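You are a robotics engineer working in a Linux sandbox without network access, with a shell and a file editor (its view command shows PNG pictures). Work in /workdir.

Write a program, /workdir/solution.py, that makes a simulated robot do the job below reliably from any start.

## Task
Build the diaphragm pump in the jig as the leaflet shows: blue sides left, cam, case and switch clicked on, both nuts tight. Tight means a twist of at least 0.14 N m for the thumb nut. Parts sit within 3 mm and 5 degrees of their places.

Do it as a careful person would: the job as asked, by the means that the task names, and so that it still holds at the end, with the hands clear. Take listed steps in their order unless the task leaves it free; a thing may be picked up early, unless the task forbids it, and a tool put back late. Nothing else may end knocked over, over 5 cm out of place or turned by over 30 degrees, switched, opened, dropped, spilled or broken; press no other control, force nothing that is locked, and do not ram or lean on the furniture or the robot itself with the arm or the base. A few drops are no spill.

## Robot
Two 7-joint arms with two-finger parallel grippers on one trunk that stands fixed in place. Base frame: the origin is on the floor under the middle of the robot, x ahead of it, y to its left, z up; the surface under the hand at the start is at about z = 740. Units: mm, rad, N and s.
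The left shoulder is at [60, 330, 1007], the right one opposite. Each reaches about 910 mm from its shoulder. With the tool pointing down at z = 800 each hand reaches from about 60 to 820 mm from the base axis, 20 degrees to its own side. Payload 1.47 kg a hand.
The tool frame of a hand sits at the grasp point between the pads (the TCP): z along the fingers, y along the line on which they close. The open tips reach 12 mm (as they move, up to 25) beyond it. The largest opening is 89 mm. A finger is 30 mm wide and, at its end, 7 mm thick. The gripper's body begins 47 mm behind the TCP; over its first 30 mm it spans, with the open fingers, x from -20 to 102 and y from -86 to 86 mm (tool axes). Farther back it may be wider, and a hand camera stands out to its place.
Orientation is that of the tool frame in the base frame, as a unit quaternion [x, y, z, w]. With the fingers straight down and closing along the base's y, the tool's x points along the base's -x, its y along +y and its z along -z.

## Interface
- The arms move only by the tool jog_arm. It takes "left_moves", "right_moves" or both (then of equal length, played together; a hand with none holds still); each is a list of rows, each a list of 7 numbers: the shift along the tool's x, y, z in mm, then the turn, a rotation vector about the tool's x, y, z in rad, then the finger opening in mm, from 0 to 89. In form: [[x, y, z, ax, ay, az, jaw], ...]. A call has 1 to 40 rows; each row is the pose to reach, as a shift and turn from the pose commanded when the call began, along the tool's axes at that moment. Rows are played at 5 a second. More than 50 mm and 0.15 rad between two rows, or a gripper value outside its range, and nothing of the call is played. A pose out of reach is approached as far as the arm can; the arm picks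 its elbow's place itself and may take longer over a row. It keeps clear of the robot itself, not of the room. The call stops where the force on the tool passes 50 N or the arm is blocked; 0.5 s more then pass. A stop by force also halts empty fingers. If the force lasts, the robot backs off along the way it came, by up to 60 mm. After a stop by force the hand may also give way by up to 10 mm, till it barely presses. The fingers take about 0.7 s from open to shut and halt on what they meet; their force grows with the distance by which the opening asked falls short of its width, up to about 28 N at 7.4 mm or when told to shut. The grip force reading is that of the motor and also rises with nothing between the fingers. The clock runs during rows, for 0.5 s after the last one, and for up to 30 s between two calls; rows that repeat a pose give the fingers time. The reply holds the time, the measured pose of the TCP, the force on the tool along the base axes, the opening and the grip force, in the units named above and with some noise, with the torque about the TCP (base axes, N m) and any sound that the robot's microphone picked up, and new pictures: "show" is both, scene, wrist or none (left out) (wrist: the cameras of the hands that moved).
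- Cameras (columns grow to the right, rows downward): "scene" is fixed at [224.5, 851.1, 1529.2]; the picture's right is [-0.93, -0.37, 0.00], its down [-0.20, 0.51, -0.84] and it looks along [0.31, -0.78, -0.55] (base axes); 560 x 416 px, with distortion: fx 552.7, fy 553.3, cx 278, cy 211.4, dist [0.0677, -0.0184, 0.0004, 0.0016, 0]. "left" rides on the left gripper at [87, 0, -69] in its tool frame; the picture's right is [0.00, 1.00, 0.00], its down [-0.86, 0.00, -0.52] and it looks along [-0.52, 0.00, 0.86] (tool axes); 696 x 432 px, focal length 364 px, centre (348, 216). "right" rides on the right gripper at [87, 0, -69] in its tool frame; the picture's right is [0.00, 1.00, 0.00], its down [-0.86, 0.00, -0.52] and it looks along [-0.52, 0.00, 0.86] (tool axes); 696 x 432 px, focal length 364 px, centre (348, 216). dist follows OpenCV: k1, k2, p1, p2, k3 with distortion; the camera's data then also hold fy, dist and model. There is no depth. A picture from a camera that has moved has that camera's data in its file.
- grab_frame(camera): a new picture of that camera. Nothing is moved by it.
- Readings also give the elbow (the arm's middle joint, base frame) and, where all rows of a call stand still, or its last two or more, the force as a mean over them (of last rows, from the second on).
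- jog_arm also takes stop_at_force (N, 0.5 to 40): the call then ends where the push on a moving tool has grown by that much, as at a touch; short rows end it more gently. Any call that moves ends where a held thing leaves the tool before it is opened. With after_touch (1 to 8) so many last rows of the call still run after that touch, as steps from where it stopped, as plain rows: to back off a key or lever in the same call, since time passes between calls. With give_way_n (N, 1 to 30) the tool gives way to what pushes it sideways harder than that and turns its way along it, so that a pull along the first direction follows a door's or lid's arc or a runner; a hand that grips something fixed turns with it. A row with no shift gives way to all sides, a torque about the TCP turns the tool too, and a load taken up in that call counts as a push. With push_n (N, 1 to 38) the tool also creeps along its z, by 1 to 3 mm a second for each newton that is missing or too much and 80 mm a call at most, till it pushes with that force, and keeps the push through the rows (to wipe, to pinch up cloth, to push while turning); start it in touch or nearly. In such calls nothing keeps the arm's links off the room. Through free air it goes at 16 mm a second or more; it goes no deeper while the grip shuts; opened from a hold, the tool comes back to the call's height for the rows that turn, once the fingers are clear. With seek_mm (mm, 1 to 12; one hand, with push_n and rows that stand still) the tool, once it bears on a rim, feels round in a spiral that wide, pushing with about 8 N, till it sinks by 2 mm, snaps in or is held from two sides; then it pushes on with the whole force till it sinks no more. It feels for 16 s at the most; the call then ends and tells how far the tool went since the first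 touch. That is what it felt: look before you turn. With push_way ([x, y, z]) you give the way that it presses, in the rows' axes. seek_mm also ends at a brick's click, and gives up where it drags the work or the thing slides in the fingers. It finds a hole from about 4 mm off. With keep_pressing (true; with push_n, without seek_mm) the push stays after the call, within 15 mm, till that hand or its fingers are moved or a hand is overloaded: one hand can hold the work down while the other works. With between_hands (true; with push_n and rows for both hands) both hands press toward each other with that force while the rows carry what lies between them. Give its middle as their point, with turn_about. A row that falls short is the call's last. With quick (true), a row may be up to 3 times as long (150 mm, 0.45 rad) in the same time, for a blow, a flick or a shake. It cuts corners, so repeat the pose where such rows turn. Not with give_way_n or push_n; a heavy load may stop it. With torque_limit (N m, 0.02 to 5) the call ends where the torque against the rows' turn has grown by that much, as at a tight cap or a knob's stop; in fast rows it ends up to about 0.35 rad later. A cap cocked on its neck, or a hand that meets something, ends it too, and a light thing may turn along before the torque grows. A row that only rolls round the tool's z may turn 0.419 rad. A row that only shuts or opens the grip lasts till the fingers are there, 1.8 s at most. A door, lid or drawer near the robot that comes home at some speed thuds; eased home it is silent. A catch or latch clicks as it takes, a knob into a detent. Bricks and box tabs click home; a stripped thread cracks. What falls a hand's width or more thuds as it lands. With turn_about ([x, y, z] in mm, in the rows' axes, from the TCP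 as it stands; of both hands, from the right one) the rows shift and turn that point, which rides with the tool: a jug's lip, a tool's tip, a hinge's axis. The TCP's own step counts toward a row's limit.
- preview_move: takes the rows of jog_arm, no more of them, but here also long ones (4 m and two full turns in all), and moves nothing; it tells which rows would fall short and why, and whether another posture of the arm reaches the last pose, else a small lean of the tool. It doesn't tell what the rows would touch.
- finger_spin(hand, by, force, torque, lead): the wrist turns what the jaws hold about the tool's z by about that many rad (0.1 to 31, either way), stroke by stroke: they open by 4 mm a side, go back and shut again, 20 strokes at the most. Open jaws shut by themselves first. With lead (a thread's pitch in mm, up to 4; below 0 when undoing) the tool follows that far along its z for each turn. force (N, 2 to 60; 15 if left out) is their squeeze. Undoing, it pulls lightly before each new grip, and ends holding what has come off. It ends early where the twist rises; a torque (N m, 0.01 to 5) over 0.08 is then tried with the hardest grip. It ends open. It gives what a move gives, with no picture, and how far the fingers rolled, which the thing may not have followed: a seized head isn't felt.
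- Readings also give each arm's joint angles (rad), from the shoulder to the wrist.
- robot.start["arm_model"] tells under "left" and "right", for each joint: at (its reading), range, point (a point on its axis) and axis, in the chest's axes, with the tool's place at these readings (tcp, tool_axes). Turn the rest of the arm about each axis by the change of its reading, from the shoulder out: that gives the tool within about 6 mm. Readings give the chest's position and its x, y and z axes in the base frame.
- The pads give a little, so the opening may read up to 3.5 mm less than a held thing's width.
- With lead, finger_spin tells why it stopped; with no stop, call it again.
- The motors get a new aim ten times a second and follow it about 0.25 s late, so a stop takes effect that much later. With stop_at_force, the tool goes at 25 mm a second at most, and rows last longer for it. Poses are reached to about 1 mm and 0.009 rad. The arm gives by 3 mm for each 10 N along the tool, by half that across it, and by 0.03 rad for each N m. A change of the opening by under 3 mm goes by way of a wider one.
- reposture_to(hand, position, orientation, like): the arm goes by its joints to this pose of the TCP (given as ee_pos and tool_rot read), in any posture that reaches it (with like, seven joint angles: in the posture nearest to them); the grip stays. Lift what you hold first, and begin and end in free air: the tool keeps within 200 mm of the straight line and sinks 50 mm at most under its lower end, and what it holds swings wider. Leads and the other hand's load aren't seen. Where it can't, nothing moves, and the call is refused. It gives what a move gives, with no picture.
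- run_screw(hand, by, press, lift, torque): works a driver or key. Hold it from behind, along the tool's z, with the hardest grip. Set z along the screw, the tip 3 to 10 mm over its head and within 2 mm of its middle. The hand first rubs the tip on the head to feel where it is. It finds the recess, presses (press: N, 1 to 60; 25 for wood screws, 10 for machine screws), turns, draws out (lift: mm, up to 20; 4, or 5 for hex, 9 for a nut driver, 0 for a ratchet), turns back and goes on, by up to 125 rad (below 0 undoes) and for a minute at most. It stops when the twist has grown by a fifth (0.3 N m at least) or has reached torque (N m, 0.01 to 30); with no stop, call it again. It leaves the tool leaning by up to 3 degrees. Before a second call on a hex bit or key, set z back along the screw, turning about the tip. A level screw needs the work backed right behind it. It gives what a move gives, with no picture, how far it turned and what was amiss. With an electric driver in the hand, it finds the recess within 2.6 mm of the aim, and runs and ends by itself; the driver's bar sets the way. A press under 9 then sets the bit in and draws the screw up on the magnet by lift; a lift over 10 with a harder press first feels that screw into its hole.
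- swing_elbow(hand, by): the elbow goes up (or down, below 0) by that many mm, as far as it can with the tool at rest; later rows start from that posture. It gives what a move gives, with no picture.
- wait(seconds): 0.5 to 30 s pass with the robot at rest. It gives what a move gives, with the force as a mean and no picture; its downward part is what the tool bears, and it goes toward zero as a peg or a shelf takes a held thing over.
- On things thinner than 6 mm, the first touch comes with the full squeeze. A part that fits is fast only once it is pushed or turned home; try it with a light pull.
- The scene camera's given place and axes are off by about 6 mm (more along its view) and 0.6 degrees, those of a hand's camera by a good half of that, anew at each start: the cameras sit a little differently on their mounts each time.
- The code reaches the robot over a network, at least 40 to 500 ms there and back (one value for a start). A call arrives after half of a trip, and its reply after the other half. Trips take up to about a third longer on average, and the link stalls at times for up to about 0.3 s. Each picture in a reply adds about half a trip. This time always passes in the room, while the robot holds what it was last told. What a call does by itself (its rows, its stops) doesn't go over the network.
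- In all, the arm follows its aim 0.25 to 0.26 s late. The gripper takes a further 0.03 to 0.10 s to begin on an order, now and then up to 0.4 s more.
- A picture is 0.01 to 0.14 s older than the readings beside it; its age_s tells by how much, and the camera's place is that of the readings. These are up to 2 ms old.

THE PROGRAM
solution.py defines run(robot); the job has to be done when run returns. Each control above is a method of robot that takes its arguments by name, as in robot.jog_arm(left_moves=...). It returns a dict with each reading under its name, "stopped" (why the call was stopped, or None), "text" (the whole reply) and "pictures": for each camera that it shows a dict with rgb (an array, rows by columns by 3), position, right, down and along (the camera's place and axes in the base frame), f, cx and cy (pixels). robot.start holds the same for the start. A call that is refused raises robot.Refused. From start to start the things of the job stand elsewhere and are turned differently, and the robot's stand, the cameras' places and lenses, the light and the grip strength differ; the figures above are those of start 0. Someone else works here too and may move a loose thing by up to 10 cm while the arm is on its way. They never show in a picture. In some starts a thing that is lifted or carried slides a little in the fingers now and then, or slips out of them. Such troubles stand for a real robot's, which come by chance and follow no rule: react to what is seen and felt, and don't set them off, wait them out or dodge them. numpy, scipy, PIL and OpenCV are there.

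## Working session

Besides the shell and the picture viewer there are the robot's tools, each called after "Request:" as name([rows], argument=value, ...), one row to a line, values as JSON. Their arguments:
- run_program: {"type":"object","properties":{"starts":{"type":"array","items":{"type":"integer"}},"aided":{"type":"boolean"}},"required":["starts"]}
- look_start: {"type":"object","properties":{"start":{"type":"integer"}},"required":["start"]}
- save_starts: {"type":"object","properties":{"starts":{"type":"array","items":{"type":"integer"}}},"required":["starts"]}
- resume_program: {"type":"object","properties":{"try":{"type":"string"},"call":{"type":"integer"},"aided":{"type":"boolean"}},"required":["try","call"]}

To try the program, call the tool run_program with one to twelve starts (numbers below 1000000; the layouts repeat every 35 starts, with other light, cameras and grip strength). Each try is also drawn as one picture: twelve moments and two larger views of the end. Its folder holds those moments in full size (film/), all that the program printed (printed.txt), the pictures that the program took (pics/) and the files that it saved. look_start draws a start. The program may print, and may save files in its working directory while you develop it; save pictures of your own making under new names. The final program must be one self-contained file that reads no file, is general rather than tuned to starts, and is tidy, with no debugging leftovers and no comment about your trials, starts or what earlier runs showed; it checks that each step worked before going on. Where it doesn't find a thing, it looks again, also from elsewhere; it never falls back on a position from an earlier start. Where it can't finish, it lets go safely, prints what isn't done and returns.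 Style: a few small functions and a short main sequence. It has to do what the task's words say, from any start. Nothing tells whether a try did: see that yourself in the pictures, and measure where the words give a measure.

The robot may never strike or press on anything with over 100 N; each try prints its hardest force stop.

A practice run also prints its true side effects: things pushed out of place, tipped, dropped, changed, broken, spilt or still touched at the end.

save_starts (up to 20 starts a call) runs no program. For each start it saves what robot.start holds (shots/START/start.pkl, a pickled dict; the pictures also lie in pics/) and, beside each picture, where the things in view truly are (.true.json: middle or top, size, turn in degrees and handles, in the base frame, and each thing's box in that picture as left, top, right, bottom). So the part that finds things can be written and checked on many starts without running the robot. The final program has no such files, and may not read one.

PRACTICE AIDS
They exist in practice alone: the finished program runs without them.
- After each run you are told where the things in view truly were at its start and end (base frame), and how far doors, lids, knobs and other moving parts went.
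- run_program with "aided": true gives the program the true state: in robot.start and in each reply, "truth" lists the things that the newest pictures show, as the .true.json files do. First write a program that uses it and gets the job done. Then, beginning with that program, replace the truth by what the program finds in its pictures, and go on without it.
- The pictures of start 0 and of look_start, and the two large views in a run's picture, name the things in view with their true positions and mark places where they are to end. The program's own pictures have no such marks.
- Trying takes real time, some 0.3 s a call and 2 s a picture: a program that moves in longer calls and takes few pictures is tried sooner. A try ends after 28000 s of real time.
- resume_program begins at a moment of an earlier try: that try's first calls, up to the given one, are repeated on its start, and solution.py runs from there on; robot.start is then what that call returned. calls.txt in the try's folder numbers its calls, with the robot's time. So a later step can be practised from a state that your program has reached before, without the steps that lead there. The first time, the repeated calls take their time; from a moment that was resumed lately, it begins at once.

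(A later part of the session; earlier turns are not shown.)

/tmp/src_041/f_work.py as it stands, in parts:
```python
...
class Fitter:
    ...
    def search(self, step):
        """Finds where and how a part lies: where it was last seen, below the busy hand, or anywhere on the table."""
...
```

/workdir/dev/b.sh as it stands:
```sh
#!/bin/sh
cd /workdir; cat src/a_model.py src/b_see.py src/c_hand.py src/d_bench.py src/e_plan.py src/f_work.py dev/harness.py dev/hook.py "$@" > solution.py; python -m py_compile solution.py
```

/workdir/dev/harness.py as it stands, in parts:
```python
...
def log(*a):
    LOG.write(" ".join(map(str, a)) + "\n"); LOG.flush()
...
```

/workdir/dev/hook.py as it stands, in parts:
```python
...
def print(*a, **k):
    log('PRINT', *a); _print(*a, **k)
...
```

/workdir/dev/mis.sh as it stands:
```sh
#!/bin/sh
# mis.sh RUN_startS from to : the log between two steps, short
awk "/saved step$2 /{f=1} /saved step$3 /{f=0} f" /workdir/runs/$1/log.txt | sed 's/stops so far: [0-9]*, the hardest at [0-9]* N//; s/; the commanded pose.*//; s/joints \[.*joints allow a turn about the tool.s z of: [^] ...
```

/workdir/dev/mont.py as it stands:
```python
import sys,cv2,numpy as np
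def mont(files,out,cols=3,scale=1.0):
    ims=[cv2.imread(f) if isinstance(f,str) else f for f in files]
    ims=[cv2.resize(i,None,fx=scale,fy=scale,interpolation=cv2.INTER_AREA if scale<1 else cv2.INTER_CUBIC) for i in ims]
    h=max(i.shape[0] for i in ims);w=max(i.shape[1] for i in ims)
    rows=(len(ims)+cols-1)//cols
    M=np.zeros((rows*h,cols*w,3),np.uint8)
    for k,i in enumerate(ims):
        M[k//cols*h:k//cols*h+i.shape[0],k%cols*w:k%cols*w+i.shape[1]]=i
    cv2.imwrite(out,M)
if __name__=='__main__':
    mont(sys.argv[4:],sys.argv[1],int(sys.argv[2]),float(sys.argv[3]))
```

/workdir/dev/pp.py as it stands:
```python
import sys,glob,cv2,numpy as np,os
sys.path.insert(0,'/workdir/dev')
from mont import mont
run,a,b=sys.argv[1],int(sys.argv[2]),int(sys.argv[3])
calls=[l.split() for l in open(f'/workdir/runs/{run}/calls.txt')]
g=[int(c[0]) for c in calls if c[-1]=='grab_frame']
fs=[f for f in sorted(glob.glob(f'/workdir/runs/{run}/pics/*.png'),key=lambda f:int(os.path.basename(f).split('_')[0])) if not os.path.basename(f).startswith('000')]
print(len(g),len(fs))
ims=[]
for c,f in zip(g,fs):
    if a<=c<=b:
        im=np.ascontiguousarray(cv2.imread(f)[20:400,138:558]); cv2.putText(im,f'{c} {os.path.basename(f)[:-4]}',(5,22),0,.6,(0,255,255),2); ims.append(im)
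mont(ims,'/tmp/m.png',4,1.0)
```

View /tmp/m.png

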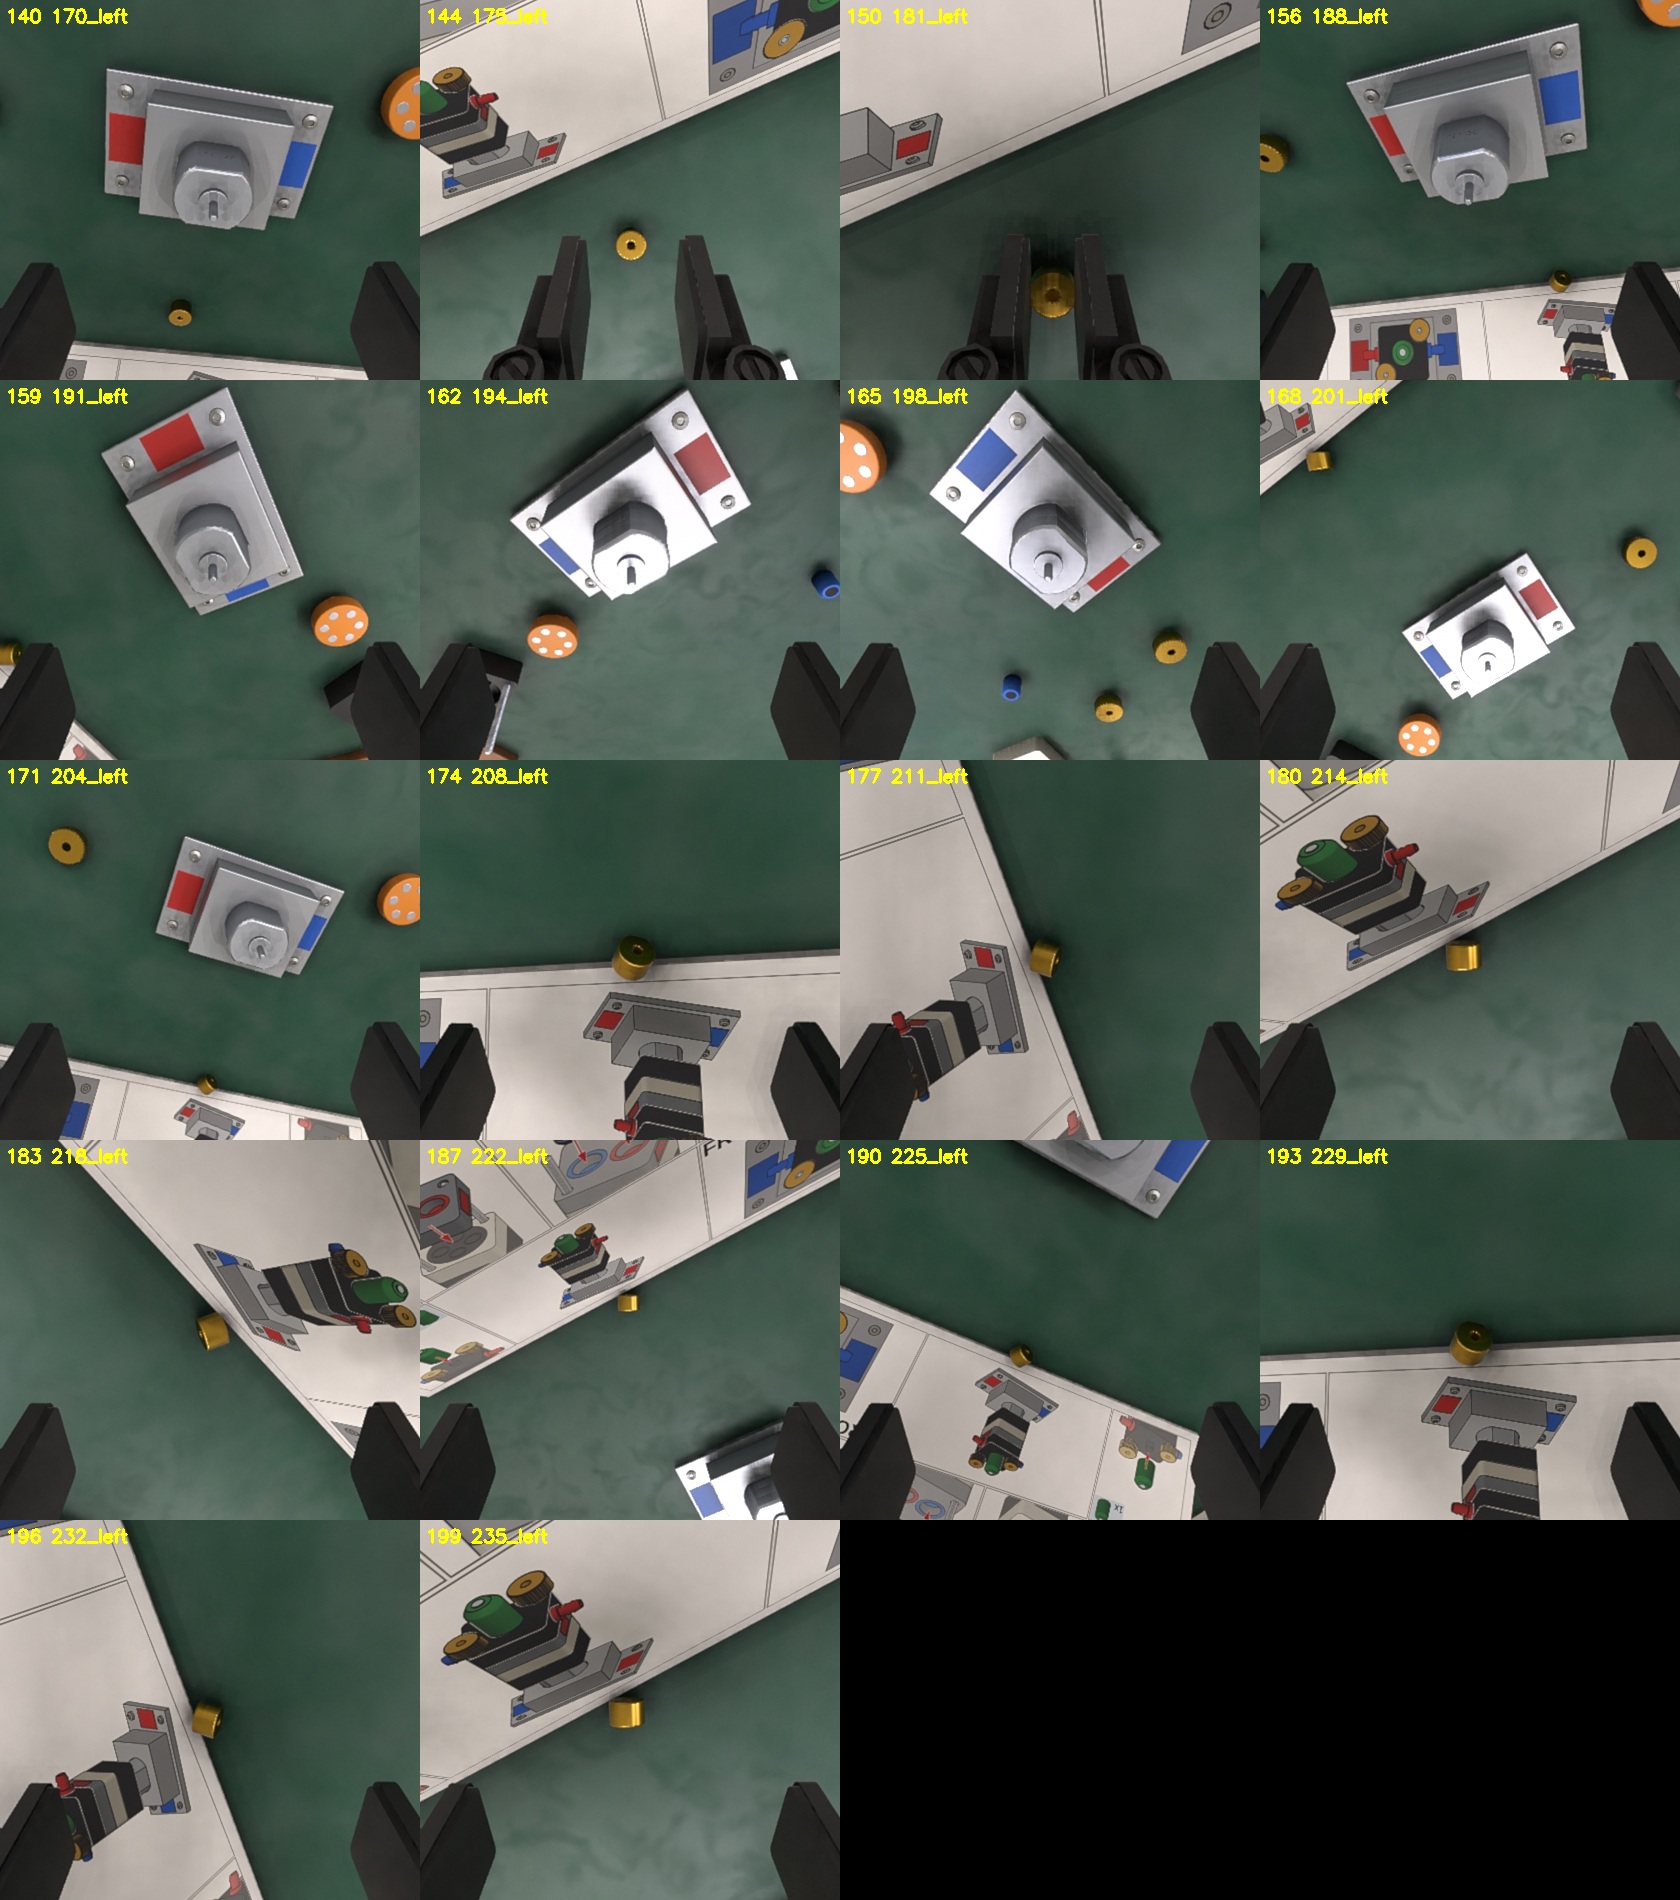

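```bash
cd /workdir && for k in 513 516 520 526 529; do cat runs/041_start121/pics/${k}_right.json | cut -c1-130; echo; done; for f in runs/03*/log.txt runs/02*/log.txt; do awk -v f=$f '/saved step/{s=$3} /heard: .*snap/{ if (s!="step1" && s!="step2" && s!="step11") print f, s, substr($0,1,170)}' $f; done | head -20; cat runs/03*/log.txt | grep -o "heard: [a-z, ]*" | sed 's/ stopped.*//; s/ force.*//; s/ the .*//' | sort | uniq -c
```

```text
{"position": [609.1, 75.5, 997.9], "right": [0.9215, 0.3884, -0.0016], "down": [0.3331, -0.788, 0.5176], "along": [0.1998, -0.4776

{"position": [713.6, 41.7, 999.2], "right": [0.5423, -0.8402, -0.0011], "down": [-0.7186, -0.4644, 0.5177], "along": [-0.4354, -0.

{"position": [480.7, -26.9, 912.7], "right": [0.8302, 0.5575, 0.0006], "down": [0.4784, -0.7131, 0.5125], "along": [0.2861, -0.425

{"position": [482.3, -26.5, 840.7], "right": [0.8305, 0.557, 0.0008], "down": [0.478, -0.7135, 0.5124], "along": [0.286, -0.4252, 

{"position": [619.7, 17.0, 965.5], "right": [0.7052, 0.709, 0.0003], "down": [0.6096, -0.6066, 0.5104], "along": [0.3621, -0.3597,

runs/036_start45/log.txt step3    #312 t641 jog_arm left {'stop_at_force': 4} pos [610.2 124.5 838.4] F [-0.4  1.3  1.1] T [0.01 0.06 0.02] w 33.7 g 28.2 | heard: snap stopped in row 4 (left hand): the
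runs/021_start17/log.txt     #427 t952 jog_arm right {'push_n': 5} pos [610.4  25.6 883.4] F [-2.6 -1.5  3.7] T [-0.06  0.13  0.  ] w 22.1 g 27.5 | heard: snap
      2 heard: pop
    157 heard: snap
      2 heard: snap stops so far
     65 heard: thud
      2 heard: thud, thud
```

```bash
cd /workdir && grep -l "heard: .*pop" runs/*/log.txt; for f in $(grep -l "heard: .*pop" runs/*/log.txt); do echo == $f; grep -B7 -A7 "heard: .*pop" $f | grep -v "^   view" | sed 's/stops so far: [0-9]*, the hardest at [0-9]* N//; s/joints \[.*joints allow a turn about the tool.s z of: [^]]*]//' | cut -c1-230; done; sed -n '410,460p' runs/041_start121/calls.txt | tr '\n' ';'
```

```text
runs/021_start17/log.txt
runs/036_start45/log.txt
== runs/021_start17/log.txt
      truth pressure switch [611.0, 25.0, 865.0] -177.0 0 [852.0, 878.0]
   #430 t956 jog_arm right {'push_n': 10} pos [610.9  25.9 883.4] F [-6.  -2.9  9.9] T [-0.24  0.37  0.01] w 22.1 g 27.8 | 
part at [610.69  25.83 852.39  -0.     0.     0.01]
   #431 t958 jog_arm right {'push_n': 15} pos [610.8  26.  883.4] F [-5.7 -2.8 13.9] T [-0.26  0.41 -0.02] w 22.1 g 27.4 | 
part at [610.7   25.88 852.39  -0.01  -0.     0.01]
   #432 t959 jog_arm right {'push_n': 20} pos [611.2  26.1 883.4] F [-6.8 -3.4 19. ] T [-0.25  0.46  0.04] w 22.1 g 27.9 | 
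part at [611.15  26.09 852.39  -0.    -0.     0.01]
   #433 t961 jog_arm right {'push_n': 25} pos [612.8  26.9 883.3] F [-8.1 -3.7 24.4] T [-0.24  0.45  0.02] w 22.1 g 28.2 | heard: pop
part at [612.94  27.02 852.29   0.    -0.01   0.01]
   #434 t963 jog_arm right {'show': 'none'} pos [613.   26.4 883.4] F [-0.5  1.1 -0.1] T [ 0.   -0.02  0.02] w 35.5 g 0.1 | 
   #435 t965 jog_arm right {'show': 'none'} pos [611.7  25.9 943.2] F [-0.2 -0.7 -0.7] T [0.01 0.   0.01] w 35.5 g 0.1 | 
      truth pressure switch [610.0, 26.0, 865.0] -177.0 0 [852.0, 878.0]
== saved switch at call 437
== runs/036_start45/log.txt
[277] blot [578.  88. 746.] 0.09
[277] blot [624. 172. 750.] 0.09
[277] study fallen [609.64 124.48 806.04] [0.05 0.34 0.94] 0.56 True
[277] study exact [610.07 125.   806.5 ] [0.04 0.33 0.94] 0.72
[277] plan wobble plate left [610.07 125.     1.78] roll 0.22 lean 0.0 cost 33.62 goal (array([491.14,  88.9 , 743.94]), np.float64(0.94))
   #280 t588 jog_arm left {'stop_at_force': 6} pos [600.8 131.  856.6] F [-0.3 -0.5 -0.2] T [-0.01 -0.01 -0.02] w 58.0 g 0.1 | 
   #281 t590 jog_arm left {'stop_at_force': 6} pos [600.8 129.9 839.5] F [-0.2  1.1  0.8] T [ 0.   -0.04  0.01] w 58.0 g 0.2 | 
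   #283 t593 jog_arm left {} pos [602.5 130.8 884.6] F [-2.   4.9 15.6] T [0.35 0.2  0.  ] w 23.7 g 3.1 | heard: pop stopped in row 3 (left hand): the held thing left the tool
TRAVEL FAILED left goal [499.75  82.37 796.82] roll 3.394936529369748 tilt 0.0 at [602.5 130.8 884.6] 0.21785084164391144 0.010195437823343388  heard: pop stopped in row 3 (left hand): the held thing left the tool; the commanded p
PRINT Mishap: the left hand was stopped on its way.
[296] inspect [ 0.59  0.19  1.6  -0.14  0.62  0.47] 0.64
[296] plan wobble plate left [610.67 125.12   0.  ] roll 2.72 lean 0.01 cost 0 goal False
410 783.8 s jog_arm;411 784.8 s jog_arm;412 785.9 s jog_arm;413 786.9 s jog_arm;414 788.4 s jog_arm;415 828.1 s finger_spin;416 829.5 s jog_arm;417 830.5 s jog_arm;418 831.5 s jog_arm;419 832.6 s jog_arm;420 833.6 s jog_arm;421 880.7 s finger_spin;422 882.1 s jog_arm;423 883.2 s jog_arm;424 884.2 s jog_arm;425 885.2 s jog_arm;426 886.2 s jog_arm;427 930.8 s finger_spin;428 932.4 s jog_arm;429 933.4 s jog_arm;430 934.4 s jog_arm;431 935.5 s jog_arm;432 936.5 s jog_arm;433 951.8 s finger_spin;434 953.3 s jog_arm;435 961.9 s jog_arm;436 963.1 s jog_arm;437 964.8 s jog_arm;438 966.4 s jog_arm;439 970.2 s jog_arm;440 971.9 s jog_arm;441 973.9 s jog_arm;442 975.3 s jog_arm;443 976.9 s jog_arm;444 980.2 s jog_arm;445 981.9 s jog_arm;446 983.7 s jog_arm;447 985.3 s jog_arm;448 987.0 s jog_arm;449 991.8 s jog_arm;450 993.4 s jog_arm;451 996.5 s jog_arm;452 998.1 s jog_arm;453 999.7 s jog_arm;454 1004.5 s jog_arm;455 1006.1 s jog_arm;456 1007.6 s jog_arm;457 1009.4 s jog_arm;458 1010.2 s jog_arm;459 1013.3 s reposture_to;460 1018.0 s jog_arm;
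```

```bash
cd /workdir && for f in runs/033*/log.txt; do awk '/saved step/{s=$3} /\] pump/{ if (s=="step9"||s=="step10"||s=="step11") printf "%s %s %s | ", s, $(NF-1), $NF} END{print ""}' $f; done; grep -v -E "jog_arm$|wait$|grab_frame$" runs/041_start112/calls.txt | tr '\n' ';'
```

```text
step9 -4.67] 0.47 | step10 -0.36] 0.39 | step11 0.59] 0.48 | 
step9 -2.73] 0.58 | step10 0.15] 0.52 | step11 0.09] 0.48 | 
step9 -3.15] 0.44 | step10 -0.67] 0.49 | step11 ] 0.43 | 
step9 -4.56] 0.48 | step10 0.23] 0.46 | step11 0.39] 0.43 | 
step9 -4.45] 0.52 | step10 -0.92] 0.44 | step11 0.17] 0.36 | 
step9 ] 0.46 | step10 -0.82] 0.49 | step11 0.01] 0.42 | 
step9 -4.25] 0.52 | step10 -0.63] 0.42 | step11 0.33] 0.44 | 
step9 -4.63] 0.58 | step10 -1.51] 0.45 | step11 -0.47] 0.42 | 
step9 -3.18] 0.32 | step10 -3.35] 0.32 | step11 -2.24] 0.32 | 
step9 -3.42] 0.57 | step10 -0.58] 0.51 | step11 0.83] 0.41 | 
step9 -4.25] 0.49 | step10 0.63] 0.41 | step11 0.24] 0.42 | 
step9 ] 0.35 | step10 -0.46] 0.26 | step11 -0.09] 0.27 | 
1 4.0 s reposture_to;2 8.9 s reposture_to;687 1584.2 s finger_spin;693 1638.5 s finger_spin;699 1700.9 s finger_spin;724 1768.6 s reposture_to;837 2108.8 s finger_spin;842 2162.3 s finger_spin;845 2221.3 s finger_spin;870 2283.3 s reposture_to;
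```

View /workdir/runs/041_start112/film.png

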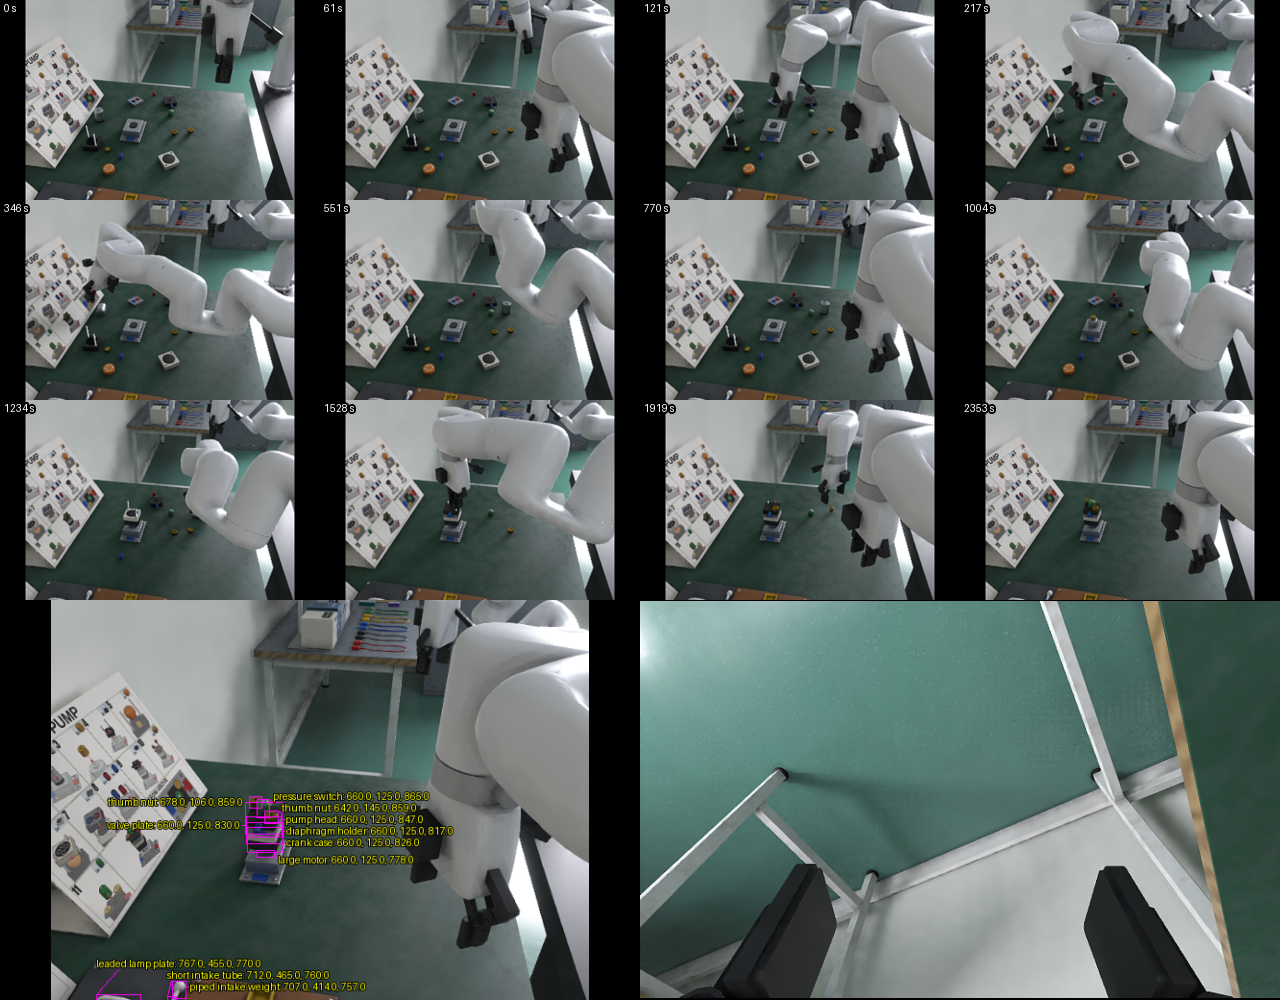

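```bash
cd /workdir && sh dev/b.sh; python dev/pp.py 041_start112 85 175
```

```text
174 174
```

Request:
run_program(starts=[112,121], aided=true)

```text
start 112: the program ran to its end; ended at 2111 s after 805 calls; force stops 0; side effects: none; picture: runs/043_start112/film.png
truly, at the start (base frame, mm): large motor middle [806.0, 84.0, 772.0], turned -48.0 degrees; wobble plate middle [686.0, 317.0, 748.0], turned -37.0 degrees; diaphragm holder middle [512.0, 248.0, 747.0], turned 36.0 degrees; valve plate middle [699.0, -58.0, 746.0], turned -126.0 degrees; blue inlet valve middle [668.0, 258.0, 748.0], turned 179.0 degrees; red outlet valve middle [631.0, -130.0, 748.0], turned -74.0 degrees; pump head middle [552.0, -82.0, 751.0], turned -71.0 degrees; brass cam middle [720.0, 237.0, 745.0], turned -82.0 degrees; crank case middle [779.0, 220.0, 775.0], turned 94.0 degrees; thumb nut middle [509.0, 115.0, 747.0], turned 138.0 degrees; thumb nut middle [452.0, 94.0, 747.0], turned 136.0 degrees; pressure switch middle [537.0, 6.0, 753.0], turned -152.0 degrees
truly, at the end (base frame, mm): large motor middle [660.0, 125.0, 778.0], turned 88.0 degrees; diaphragm holder middle [659.0, 125.0, 817.0], turned 87.0 degrees; valve plate middle [659.0, 125.0, 830.0], turned -93.0 degrees; pump head middle [660.0, 125.0, 847.0], turned -93.0 degrees; crank case middle [660.0, 125.0, 826.0], turned 86.0 degrees; thumb nut middle [678.0, 105.0, 859.0], turned 125.0 degrees; thumb nut middle [642.0, 145.0, 859.0], turned 115.0 degrees; pressure switch middle [660.0, 125.0, 865.0], turned -8.0 degrees; piped intake weight middle [707.0, 414.0, 757.0], turned 90.0 degrees; short intake tube middle [712.0, 465.0, 760.0]; piped bottle collar middle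 [743.0, 492.0, 770.0], turned -90.0 degrees; leaded lamp plate middle [767.0, 455.0, 770.0], turned -90.0 degrees; short feed tube middle [769.0, 500.0, 773.0]
Mishap: the left hand was stopped on its way.
Mishap: the crank case slid in the fingers.
Mishap: the left hand was stopped on its way.
Mishap: the thumb nut slid in the fingers.
The pump is built.

start 121: the program ran to its end; ended at 1390 s after 570 calls; force stops 0; side effects: none; picture: runs/043_start121/film.png
truly, at the start (base frame, mm): large motor middle [765.0, -73.0, 772.0], turned -94.0 degrees; wobble plate middle [716.0, -154.0, 748.0], turned 41.0 degrees; diaphragm holder middle [522.0, 159.0, 747.0], turned 113.0 degrees; valve plate middle [420.0, -131.0, 746.0], turned 141.0 degrees; blue inlet valve middle [530.0, -152.0, 748.0], turned -86.0 degrees; red outlet valve middle [604.0, -292.0, 748.0], turned 98.0 degrees; pump head middle [705.0, -241.0, 751.0], turned -106.0 degrees; brass cam middle [818.0, 123.0, 745.0], turned 153.0 degrees; crank case middle [680.0, 135.0, 775.0], turned -99.0 degrees; thumb nut middle [473.0, 16.0, 747.0], turned 158.0 degrees; thumb nut middle [531.0, -97.0, 747.0], turned 72.0 degrees; pressure switch middle [533.0, -35.0, 753.0], turned -74.0 degrees; piped intake weight middle [707.0, 264.0, 757.0], turned 90.0 degrees; short intake tube middle [712.0, 315.0, 760.0]
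truly, at the end (base frame, mm): diaphragm holder middle [660.0, -24.0, 817.0], turned 87.0 degrees; valve plate middle [660.0, -25.0, 830.0], turned -93.0 degrees; pump head middle [660.0, -25.0, 847.0], turned -93.0 degrees; crank case middle [660.0, -24.0, 826.0], turned -93.0 degrees; thumb nut middle [678.0, -44.0, 859.0], turned 98.0 degrees; thumb nut middle [642.0, -4.0, 859.0], turned 27.0 degrees; pressure switch middle [660.0, -25.0, 865.0], turned -66.0 degrees; pump clamp middle [545.0, 590.0, 752.0], turned -90.0 degrees; leaded battery cell middle [717.0, 438.0, 765.0], turned -180.0 degrees; red cell wire middle [734.0, 422.0, 757.0]; black cell wire middle [736.0, 417.0, 757.0]; piped bottle collar middle [743.0, 342.0, 770.0], turned -90.0 degrees; bare housing half middle [595.0, 655.0, 748.0], turned -90.0 degrees; leaded pump middle [767.0, 398.0, 770.0], turned -90.0 degrees; short feed tube middle [769.0, 350.0, 773.0]; leaded lamp plate middle [767.0, 305.0, 770.0], turned -90.0 degrees
Mishap: the fingers missed the cam.
The pump is built.
```

```bash
cd /workdir && grep -c "pop" runs/043*/log.txt; grep -E "left the tool|TRAVEL FAILED" runs/043_start112/log.txt | cut -c1-200; sh dev/mis.sh 043_start121 9 11 210 | grep -E "finger_spin|stroke|torque_limit|stop_at_force.: 5|done" | sed "s/{'by': 13, //; s/'force': 25, 'torque': 0.17}//"; echo;  sh dev/mis.sh 043_start112 9 11 210 | grep -E "finger_spin|torque_limit|done|pop|snap" | sed "s/{'by': 13, //; s/'force': 25, 'torque': 0.17}//" | cut -c1-170
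```

```text
runs/043_start112/log.txt:1
runs/043_start121/log.txt:0
   #97 t231 jog_arm left {} pos [461.   10.2 887.4] F [ 0.4 -1.1 -0.1] T [0.01 0.01 0.  ] w 17.2 g 0.1 | heard: thud stopped in row 18 (left hand): the held thing left the tool
TRAVEL FAILED left goal [439.64   7.58 819.18] roll 2.6063410751055573 tilt 0.44738965135299064 at [461.   10.2 887.4] 2.619439526266895 0.4458129614043282 joints [-0.25, 1.642, 1.653, 0.913, -1.613, 
   #389 t881 jog_arm left {} pos [627.  110.2 898.2] F [ 0.4  0.9 -0.1] T [-0.08  0.01  0.  ] w 39.9 g 0.1 | stopped in row 14 (left hand): the held thing left the tool
TRAVEL FAILED left goal [660.3  124.35 890.67] roll 1.8866606337812968 tilt 0.004426300740032252 at [627.  110.2 898.2] 1.8984803029879669 0.008245554381626222 joints [-0.272, 0.853, 1.121, 2.051, -1.
   #413 t813 finger_spin right 'lead': 0.8,  pos [641.6  -5.  887.9] F [-0.4 -1.   0.2] T [ 0.   -0.01 -0.03] w 32.5 g 0.1 | fingers rolled: 13.003 strokes: 5
   #419 t867 finger_spin right 'lead': 0.1,  pos [642.   -6.3 885.2] F [ 1.3 -0.3 -0.1] T [ 0.   -0.01  0.01] w 32.5 g 0.0 | fingers rolled: 13.003 strokes: 5
   #424 t927 finger_spin right 'lead': 0.1,  pos [641.   -5.1 886.3] F [ 0.3 -0.4  0. ] T [0.02 0.   0.01] w 32.5 g 0.1 | fingers rolled: 11.816 strokes: 6 stopped: the tw
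   #428 t940 jog_arm right {'stop_at_force': 5} pos [640.2  -5.  880.6] F [-0.6  0.7 -0.6] T [0.   0.   0.02] w 32.5 g 0.1 | 
   #430 t946 jog_arm right {'torque_limit': 0.17} pos [641.5  -4.8 881.2] F [-0.4  0.3  0.9] T [ 0.02 -0.02  0.04] w 21.7 g 28.0 | 
[431] stroke 0.17 [-1.    0.28 -0.14 -0.   -0.    0.8 ] None
   #433 t952 jog_arm right {'stop_at_force': 5} pos [641.1  -5.5 880.9] F [ 0.2 -0.1 -0.8] T [ 0.01 -0.01 -0.02] w 31.7 g 0.1 | 
   #435 t961 jog_arm right {'torque_limit': 0.17} pos [640.2  -4.6 881.4] F [-0.6 -0.5  1. ] T [-0.06  0.02  0.01] w 21.9 g 28.1 | stopped in row 18 (right hand): the torque grew by the amount asked
[436] stroke 0.17 [ 0.4   0.25 -0.64  0.   -0.    0.62] stopped in row 18 (right hand): the torque grew by the amount asked
   #438 t966 jog_arm right {'stop_at_force': 5} pos [640.5  -4.7 880.8] F [1.3 1.1 0.3] T [0.01 0.01 0.  ] w 32.0 g 0.1 | 
   #440 t973 jog_arm right {'torque_limit': 0.255} pos [641.3  -4.3 880.8] F [1.3 1.6 0.1] T [ 0.08 -0.03  0.14] w 21.7 g 28.0 | 
[441] stroke 0.26 [ 0.25  0.42 -0.14  0.   -0.    0.8 ] None
   #443 t979 jog_arm right {'stop_at_force': 5} pos [640.1  -5.6 881.1] F [-0.3  0.8 -0.4] T [0.03 0.   0.01] w 32.0 g 0.1 | 
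   #445 t987 jog_arm right {'torque_limit': 0.255} pos [641.6  -4.5 881.3] F [0.7 0.  0.5] T [0.02 0.01 0.11] w 22.2 g 28.0 | 
[446] stroke 0.26 [ 0.27  0.73 -0.44  0.   -0.    0.8 ] None
   #448 t993 jog_arm right {'stop_at_force': 5} pos [641.4  -5.1 880.4] F [-0.8 -0.4  0. ] T [ 0.    0.02 -0.01] w 32.0 g 0.1 | 
   #450 t1001 jog_arm right {'torque_limit': 0.255} pos [640.7  -4.2 880.9] F [1.9 0.7 0.4] T [ 0.   -0.09  0.11] w 21.9 g 27.3 | 
[451] stroke 0.26 [ 0.55  0.62 -1.04 -0.    0.01  0.8 ] None
== done thumb nut, cpu 2
   #478 t1091 finger_spin right 'lead': 0.8,  pos [678.2 -43.7 886.7] F [ 0.7 -0.4 -0.8] T [ 0.02  0.03 -0.02] w 32.5 g 0.1 | fingers rolled: 13.003 strokes: 5
   #484 t1144 finger_spin right 'lead': 0.1,  pos [679.3 -44.8 884.4] F [ 0.5  0.4 -0.3] T [0.01 0.02 0.  ] w 32.5 g 0.0 | fingers rolled: 13.003 strokes: 5
   #487 t1202 finger_spin right 'lead': 0.1,  pos [677.1 -44.8 885.5] F [-0.9  0.4 -0.3] T [0.   0.   0.02] w 33.7 g 0.2 | fingers rolled: 11.833 strokes: 6 stopped: the t
   #491 t1215 jog_arm right {'stop_at_force': 5} pos [677.9 -43.7 881.2] F [1.4 0.1 0.4] T [0.02 0.   0.  ] w 31.6 g 0.0 | 
   #493 t1222 jog_arm right {'torque_limit': 0.17} pos [678.  -45.3 880.7] F [ 0.9 -0.9  3. ] T [-0.04  0.03  0.19] w 21.8 g 27.5 | 
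[494] stroke 0.17 [ 0.05 -0.48  1.06 -0.01  0.01  0.8 ] None
   #496 t1228 jog_arm right {'stop_at_force': 5} pos [678.4 -45.8 881.2] F [ 0.4  0.4 -0.9] T [-0.01 -0.02  0.02] w 31.9 g 0.0 | 
   #498 t1235 jog_arm right {'torque_limit': 0.17} pos [677.9 -44.5 880.8] F [-0.4 -0.1  1.2] T [0.   0.02 0.25] w 21.9 g 27.5 | 
[499] stroke 0.17 [ 0.57  0.16 -0.04  0.01 -0.    0.8 ] None
   #501 t1241 jog_arm right {'stop_at_force': 5} pos [679.6 -45.  881. ] F [-0.1  0.9  0.5] T [-0.01  0.03  0.01] w 32.3 g 0.1 | 
   #503 t1248 jog_arm right {'torque_limit': 0.17} pos [677.6 -44.4 880.4] F [0.5 0.  0.5] T [0.   0.   0.21] w 22.0 g 27.8 | 
[504] stroke 0.17 [ 0.71 -0.02 -0.34  0.    0.    0.81] None
   #506 t1254 jog_arm right {'stop_at_force': 5} pos [679.1 -44.4 879.1] F [0.5 0.4 0. ] T [ 0.01  0.01 -0.02] w 31.9 g 0.1 | 
   #508 t1260 jog_arm right {'torque_limit': 0.17} pos [678.6 -44.5 880.7] F [ 0.1 -0.7 -1.2] T [-0.08 -0.02  0.24] w 21.3 g 27.5 | 
[509] stroke 0.17 [ 0.24  0.87 -0.44  0.   -0.    0.8 ] None
   #511 t1267 jog_arm right {'stop_at_force': 5} pos [678.3 -44.7 879.9] F [ 0.1  0.2 -0.9] T [-0.03  0.03 -0.03] w 31.5 g 0.1 | 
   #513 t1273 jog_arm right {'torque_limit': 0.17} pos [678.3 -46.1 881. ] F [2.3 0.  0.1] T [-0.01 -0.06  0.18] w 21.3 g 28.2 | 
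[514] stroke 0.17 [-0.3  -0.76 -1.04  0.01 -0.    0.8 ] None
   #516 t1279 jog_arm right {'stop_at_force': 5} pos [677.9 -45.3 882. ] F [ 0.2  0.3 -0.9] T [ 0.03 -0.03 -0.01] w 31.6 g 0.1 | 
   #518 t1283 jog_arm right {'torque_limit': 0.17} pos [678.6 -45.1 881.7] F [0.8 0.8 1.6] T [ 0.02 -0.08  0.02] w 21.1 g 28.0 | stopped in row 6 (right hand): the torque grew by the amount asked
[519] stroke 0.17 [-0.32 -0.09 -0.94 -0.    0.    0.15] stopped in row 6 (right hand): the torque grew by the amount asked
   #521 t1288 jog_arm right {'stop_at_force': 5} pos [678.4 -43.9 881.2] F [0.2 0.7 0.4] T [-0.02 -0.02  0.01] w 31.3 g 0.0 | 
   #523 t1295 jog_arm right {'torque_limit': 0.255} pos [677.8 -45.1 880.4] F [-0.4  0.   0.7] T [0.02 0.07 0.26] w 21.8 g 27.5 | 
[524] stroke 0.26 [ 0.41 -0.43  0.26 -0.    0.    0.79] None
   #526 t1301 jog_arm right {'stop_at_force': 5} pos [679.4 -44.8 881.6] F [-0.7  0.   0.3] T [ 0.    0.   -0.02] w 31.7 g 0.1 | 
   #528 t1308 jog_arm right {'torque_limit': 0.255} pos [677.7 -44.6 880.8] F [2.4 2.3 0.2] T [ 0.08 -0.09  0.25] w 21.4 g 28.0 | 
[529] stroke 0.26 [ 0.49 -0.25  0.26  0.    0.    0.8 ] None
   #531 t1314 jog_arm right {'stop_at_force': 5} pos [678.  -45.2 880.7] F [ 0.2  0.6 -0.3] T [ 0.    0.04 -0.01] w 31.7 g 0.0 | 
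   #533 t1320 jog_arm right {'torque_limit': 0.255} pos [678.5 -45.9 880.7] F [-1.2 -1.   0.3] T [-0.09  0.03  0.2 ] w 21.9 g 28.1 | 
[534] stroke 0.26 [-0.44 -0.36  0.36  0.    0.    0.8 ] None
== done thumb nut, cpu 2

   #599 t1387 finger_spin left 'lead': 0.8,  pos [642.3 144.4 887.4] F [-0.5 -0.3 -0.9] T [ 0.03 -0.03  0.01] w 32.5 g 0.0 | fingers rolled: 13.003 strokes: 6
   #605 t1440 finger_spin left 'lead': 0.1,  pos [641.6 144.4 884.4] F [ 0.  -0.3  1.2] T [ 0.03 -0.05  0.01] w 21.1 g 28.0 | heard: pop fingers rolled: 10.821 strokes: 5
   #611 t1495 finger_spin left 'lead': 0.1,  pos [641.6 144.1 886. ] F [-0.4 -0.5  0.5] T [-0.02  0.    0.  ] w 32.4 g 0.0 | heard: snap fingers rolled: 13.003 strokes: 6
   #617 t1516 finger_spin left 'lead': 0.1,  pos [641.  144.7 886.5] F [0.9 0.5 0.3] T [ 0.01 -0.01  0.02] w 32.7 g 0.1 | fingers rolled: 1.501 strokes: 3 stopped: the tw
   #622 t1534 jog_arm left {'torque_limit': 0.17} pos [641.6 143.7 881.2] F [0.1 1.3 2.5] T [ 0.02 -0.02  0.05] w 21.5 g 28.1 | 
   #627 t1548 jog_arm left {'torque_limit': 0.17} pos [641.2 144.1 880.9] F [0.3 2.2 0.4] T [ 0.08 -0.03  0.02] w 21.7 g 28.3 | 
   #632 t1561 jog_arm left {'torque_limit': 0.17} pos [641.3 143.7 879.8] F [1.2 1.5 2.5] T [ 0.08 -0.12  0.05] w 21.7 g 28.1 | 
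   #637 t1571 jog_arm left {'torque_limit': 0.17} pos [640.2 143.8 880.2] F [0.1 0.  0. ] T [-0.02  0.02  0.01] w 22.1 g 27.9 | stopped in row 3 (left hand): the torque g
   #642 t1584 jog_arm left {'torque_limit': 0.255} pos [641.2 144.  881.4] F [ 0.9  1.3 -0.6] T [ 0.06 -0.09  0.  ] w 22.2 g 28.3 | 
   #647 t1599 jog_arm left {'torque_limit': 0.255} pos [641.5 143.7 881.4] F [0.5 0.5 0.1] T [ 0.05 -0.06  0.08] w 22.2 g 28.1 | 
   #652 t1612 jog_arm left {'torque_limit': 0.255} pos [640.3 144.2 881.3] F [ 2.   1.3 -0.3] T [ 0.07 -0.06  0.14] w 21.6 g 27.3 | 
== done thumb nut, cpu 5
   #691 t1726 finger_spin left 'lead': 0.8,  pos [678.8 106.2 886. ] F [-0.4  0.1 -0.4] T [-0.02  0.01  0.04] w 32.5 g 0.0 | fingers rolled: 13.003 strokes: 6
   #696 t1780 finger_spin left 'lead': 0.1,  pos [678.1 107.2 885.2] F [-0.7 -0.5  0.2] T [-0.02 -0.01 -0.04] w 32.5 g 0.1 | fingers rolled: 13.003 strokes: 5
   #699 t1839 finger_spin left 'lead': 0.1,  pos [677.4 105.7 885.4] F [-0.2  0.9 -0.3] T [ 0.   -0.01  0.04] w 32.5 g 0.0 | fingers rolled: 11.711 strokes: 6 stopped: th
   #704 t1850 jog_arm left {'torque_limit': 0.17} pos [678.6 106.  881.4] F [ 0.1 -2.2  0.5] T [-0.02 -0.01  0.03] w 21.2 g 28.0 | stopped in row 8 (left hand): the torqu
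   #709 t1862 jog_arm left {'torque_limit': 0.255} pos [678.5 105.4 880.7] F [-1.3 -1.6 -0.4] T [0.   0.05 0.18] w 21.2 g 27.6 | 
   #714 t1877 jog_arm left {'torque_limit': 0.255} pos [678.9 106.8 881.1] F [-2.9 -1.2  1.5] T [-0.08  0.1   0.14] w 21.3 g 28.1 | 
   #719 t1890 jog_arm left {'torque_limit': 0.255} pos [678.9 105.7 880.9] F [-1.3  0.4 -0.2] T [0.03 0.06 0.13] w 21.1 g 28.0 | 
== done thumb nut, cpu 3
```

```bash
cd /workdir && grep -E "#605 |#611 " runs/043_start112/log.txt | cut -c1-700; cat runs/0[234]*/log.txt | grep finger_spin | grep -o "stopped: [a-z ,']*" | sort | uniq -c;  cat runs/0[34]*/log.txt | grep -c finger_spin; grep -H finger_spin runs/0[34]*/log.txt | grep -v "rolled: 13.0" | grep -v "the twist" | cut -c1-420
```

```text
   #605 t1440 finger_spin left {'by': 13, 'lead': 0.1, 'force': 25, 'torque': 0.17} pos [641.6 144.4 884.4] F [ 0.  -0.3  1.2] T [ 0.03 -0.05  0.01] w 21.1 g 28.0 | heard: pop fingers rolled: 10.821 strokes: 5 stopped: it has come off its thread and is still held
   #611 t1495 finger_spin left {'by': 13, 'lead': 0.1, 'force': 25, 'torque': 0.17} pos [641.6 144.1 886. ] F [-0.4 -0.5  0.5] T [-0.02  0.    0.  ] w 32.4 g 0.0 | heard: snap fingers rolled: 13.003 strokes: 6
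      3 stopped: it has come off its thread and is still held
      1 stopped: the grip shut on nothing
      5 stopped: the jaws are shut, and hold nothing
    119 stopped: the twist at the wrist rose to the torque asked for
286
runs/035_start43/log.txt:   #660 t1450 finger_spin left {'by': 13, 'lead': 0.1, 'force': 25, 'torque': 0.17} pos [640.8 143.7 884. ] F [-0.5  0.3  0.4] T [0.   0.01 0.  ] w 21.9 g 28.1 | fingers rolled: 10.472 strokes: 5 stopped: it has come off its thread and is still held
runs/043_start112/log.txt:   #605 t1440 finger_spin left {'by': 13, 'lead': 0.1, 'force': 25, 'torque': 0.17} pos [641.6 144.4 884.4] F [ 0.  -0.3  1.2] T [ 0.03 -0.05  0.01] w 21.1 g 28.0 | heard: pop fingers rolled: 10.821 strokes: 5 stopped: it has come off its thread and is still held
```

```bash
cd /workdir && grep -H "come off its thread" runs/0*/log.txt | cut -c1-260; python - <<'E'
import re,glob,numpy as np
Z={0.8:[],0.1:[]};T=[]
for f in glob.glob('/workdir/runs/0[34]*/log.txt'):
    for l in open(f):
        if 'finger_spin' in l:
            m=re.search(r"'lead': ([\d.]+).*pos \[([^\]]*)\]",l)
            z=float(m[2].split()[2])
            (T if 'twist' in l else Z[float(m[1])]).append(z)
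for k,v in list(Z.items())+[('twist',T)]: print(k,len(v),np.percentile(v,[0,5,25,50,75,95,100]))
E
grep -B6 -A12 "#660 " runs/035_start43/log.txt | cut -c1-200; grep -B8 "#605 " runs/043_start112/log.txt | cut -c1-200
```

```text
runs/024_start3/log.txt:   #349 t764 finger_spin left {'by': 13, 'lead': 0.8, 'torque': 0.26} pos [592.3  45.3 883.5] F [ 0.4  0.9 -0.4] T [0.   0.04 0.03] w 21.4 g 28.0 | fingers rolled: 12.06 strokes: 6 stopped: it has come off its thread and is still held
runs/035_start43/log.txt:   #660 t1450 finger_spin left {'by': 13, 'lead': 0.1, 'force': 25, 'torque': 0.17} pos [640.8 143.7 884. ] F [-0.5  0.3  0.4] T [0.   0.01 0.  ] w 21.9 g 28.1 | fingers rolled: 10.472 strokes: 5 stopped: it has come off its thread and
runs/043_start112/log.txt:   #605 t1440 finger_spin left {'by': 13, 'lead': 0.1, 'force': 25, 'torque': 0.17} pos [641.6 144.4 884.4] F [ 0.  -0.3  1.2] T [ 0.03 -0.05  0.01] w 21.1 g 28.0 | heard: pop fingers rolled: 10.821 strokes: 5 stopped: it has come off
0.8 94 [885.3   885.765 886.525 887.1   887.8   888.4   888.8  ]
0.1 99 [883.2  883.9  884.3  884.8  885.2  885.81 886.5 ]
twist 93 [883.6  884.1  884.4  884.9  885.4  886.12 886.5 ]
[644] carried 0 0.93 21.7
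   #649 t1299 jog_arm left {'stop_at_force': 4} pos [641.3 145.7 889.7] F [ 0.6 -0.2  0.6] T [-0.04 -0.01 -0.02] w 21.7 g 27.9 | stopped in row 4 (left hand): the force on the tool changed by as much 
[649] gap [ 0.78  0.31  4.93 -0.   -0.   -0.  ] {'None'}
[649] gap [ 0.78  0.31  4.93 -0.   -0.   -0.  ] {'None'}
   #650 t1349 finger_spin left {'by': 13, 'lead': 0.8, 'force': 25, 'torque': 0.17} pos [641.2 146.  886.6] F [ 0.2  0.3 -0.9] T [ 0.   -0.04 -0.01] w 32.3 g 0.1 | fingers rolled: 13.003 strokes: 6
   #656 t1402 finger_spin left {'by': 13, 'lead': 0.1, 'force': 25, 'torque': 0.17} pos [641.2 143.7 884.1] F [-0.6 -0.4 -0.4] T [ 0.03 -0.01 -0.02] w 32.5 g 0.0 | fingers rolled: 13.003 strokes: 5
   #660 t1450 finger_spin left {'by': 13, 'lead': 0.1, 'force': 25, 'torque': 0.17} pos [640.8 143.7 884. ] F [-0.5  0.3  0.4] T [0.   0.01 0.  ] w 21.9 g 28.1 | fingers rolled: 10.472 strokes: 5 stop
   #663 t1467 finger_spin left {'by': 13, 'lead': 0.1, 'force': 25, 'torque': 0.17} pos [641.  143.5 885.9] F [0.6 0.9 0.2] T [0.02 0.02 0.02] w 32.4 g 0.2 | fingers rolled: 1.484 strokes: 3 stopped: 
TWISTED left [0.208, 0.539, 0.127, 1.525, -0.077, 1.08, -0.024] [640.63 144.62 892.76] 3.07 0.0
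   #666 t1476 jog_arm left {'stop_at_force': 5} pos [640.7 144.5 881.5] F [-0.9 -0.1 -0.2] T [0.02 0.02 0.01] w 32.4 g 0.0 | 
   #668 t1483 jog_arm left {'torque_limit': 0.17} pos [641.3 144.1 881.1] F [0.2 1.3 3.1] T [-0.01  0.    0.11] w 21.3 g 28.2 | 
[669] stroke 0.17 [ 0.79  0.46  0.36  0.   -0.    0.8 ] None
TWISTED left [0.202, 0.539, 0.133, 1.527, -0.072, 1.08, -0.031] [640.63 144.62 892.76] 3.07 0.0
   #671 t1490 jog_arm left {'stop_at_force': 5} pos [639.7 144.4 880.4] F [-0.4  0.7  0.5] T [0.02 0.02 0.05] w 31.6 g 0.1 | 
   #673 t1496 jog_arm left {'torque_limit': 0.17} pos [641.  144.3 881. ] F [0.5 1.7 0.9] T [0.02 0.02 0.09] w 21.6 g 28.4 | 
[674] stroke 0.17 [ 0.68  0.72 -0.24  0.01 -0.    0.8 ] None
TWISTED left [0.202, 0.545, 0.134, 1.513, -0.073, 1.089, -0.026] [640.63 144.62 892.76] 3.07 0.0
   #676 t1503 jog_arm left {'stop_at_force': 5} pos [640.5 145.4 881.5] F [-0.5  0.  -0.2] T [ 0.    0.01 -0.01] w 31.8 g 0.1 | 
   #678 t1509 jog_arm left {'torque_limit': 0.17} pos [641.6 144.6 880.9] F [0.1 2.6 2.8] T [0.   0.   0.05] w 21.4 g 27.7 | 
   view 127 left call 590
[590] taken [-0.53  0.13 -0.05 -0.   -0.   -0.  ] 0.69 21.0
   view 128 left call 593
[593] carried 0 0.94 21.0
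   #598 t1338 jog_arm left {'stop_at_force': 4} pos [641.6 143.9 889.9] F [-0.6  0.8  0.1] T [ 0.02 -0.02 -0.01] w 21.0 g 27.3 | stopped in row 4 (left hand): the force on the tool changed by as much 
[598] gap [0.58 0.23 4.95 0.   0.   0.  ] {'None'}
[598] gap [0.58 0.23 4.95 0.   0.   0.  ] {'None'}
   #599 t1387 finger_spin left {'by': 13, 'lead': 0.8, 'force': 25, 'torque': 0.17} pos [642.3 144.4 887.4] F [-0.5 -0.3 -0.9] T [ 0.03 -0.03  0.01] w 32.5 g 0.0 | fingers rolled: 13.003 strokes: 6
   #605 t1440 finger_spin left {'by': 13, 'lead': 0.1, 'force': 25, 'torque': 0.17} pos [641.6 144.4 884.4] F [ 0.  -0.3  1.2] T [ 0.03 -0.05  0.01] w 21.1 g 28.0 | heard: pop fingers rolled: 10.821 s
```

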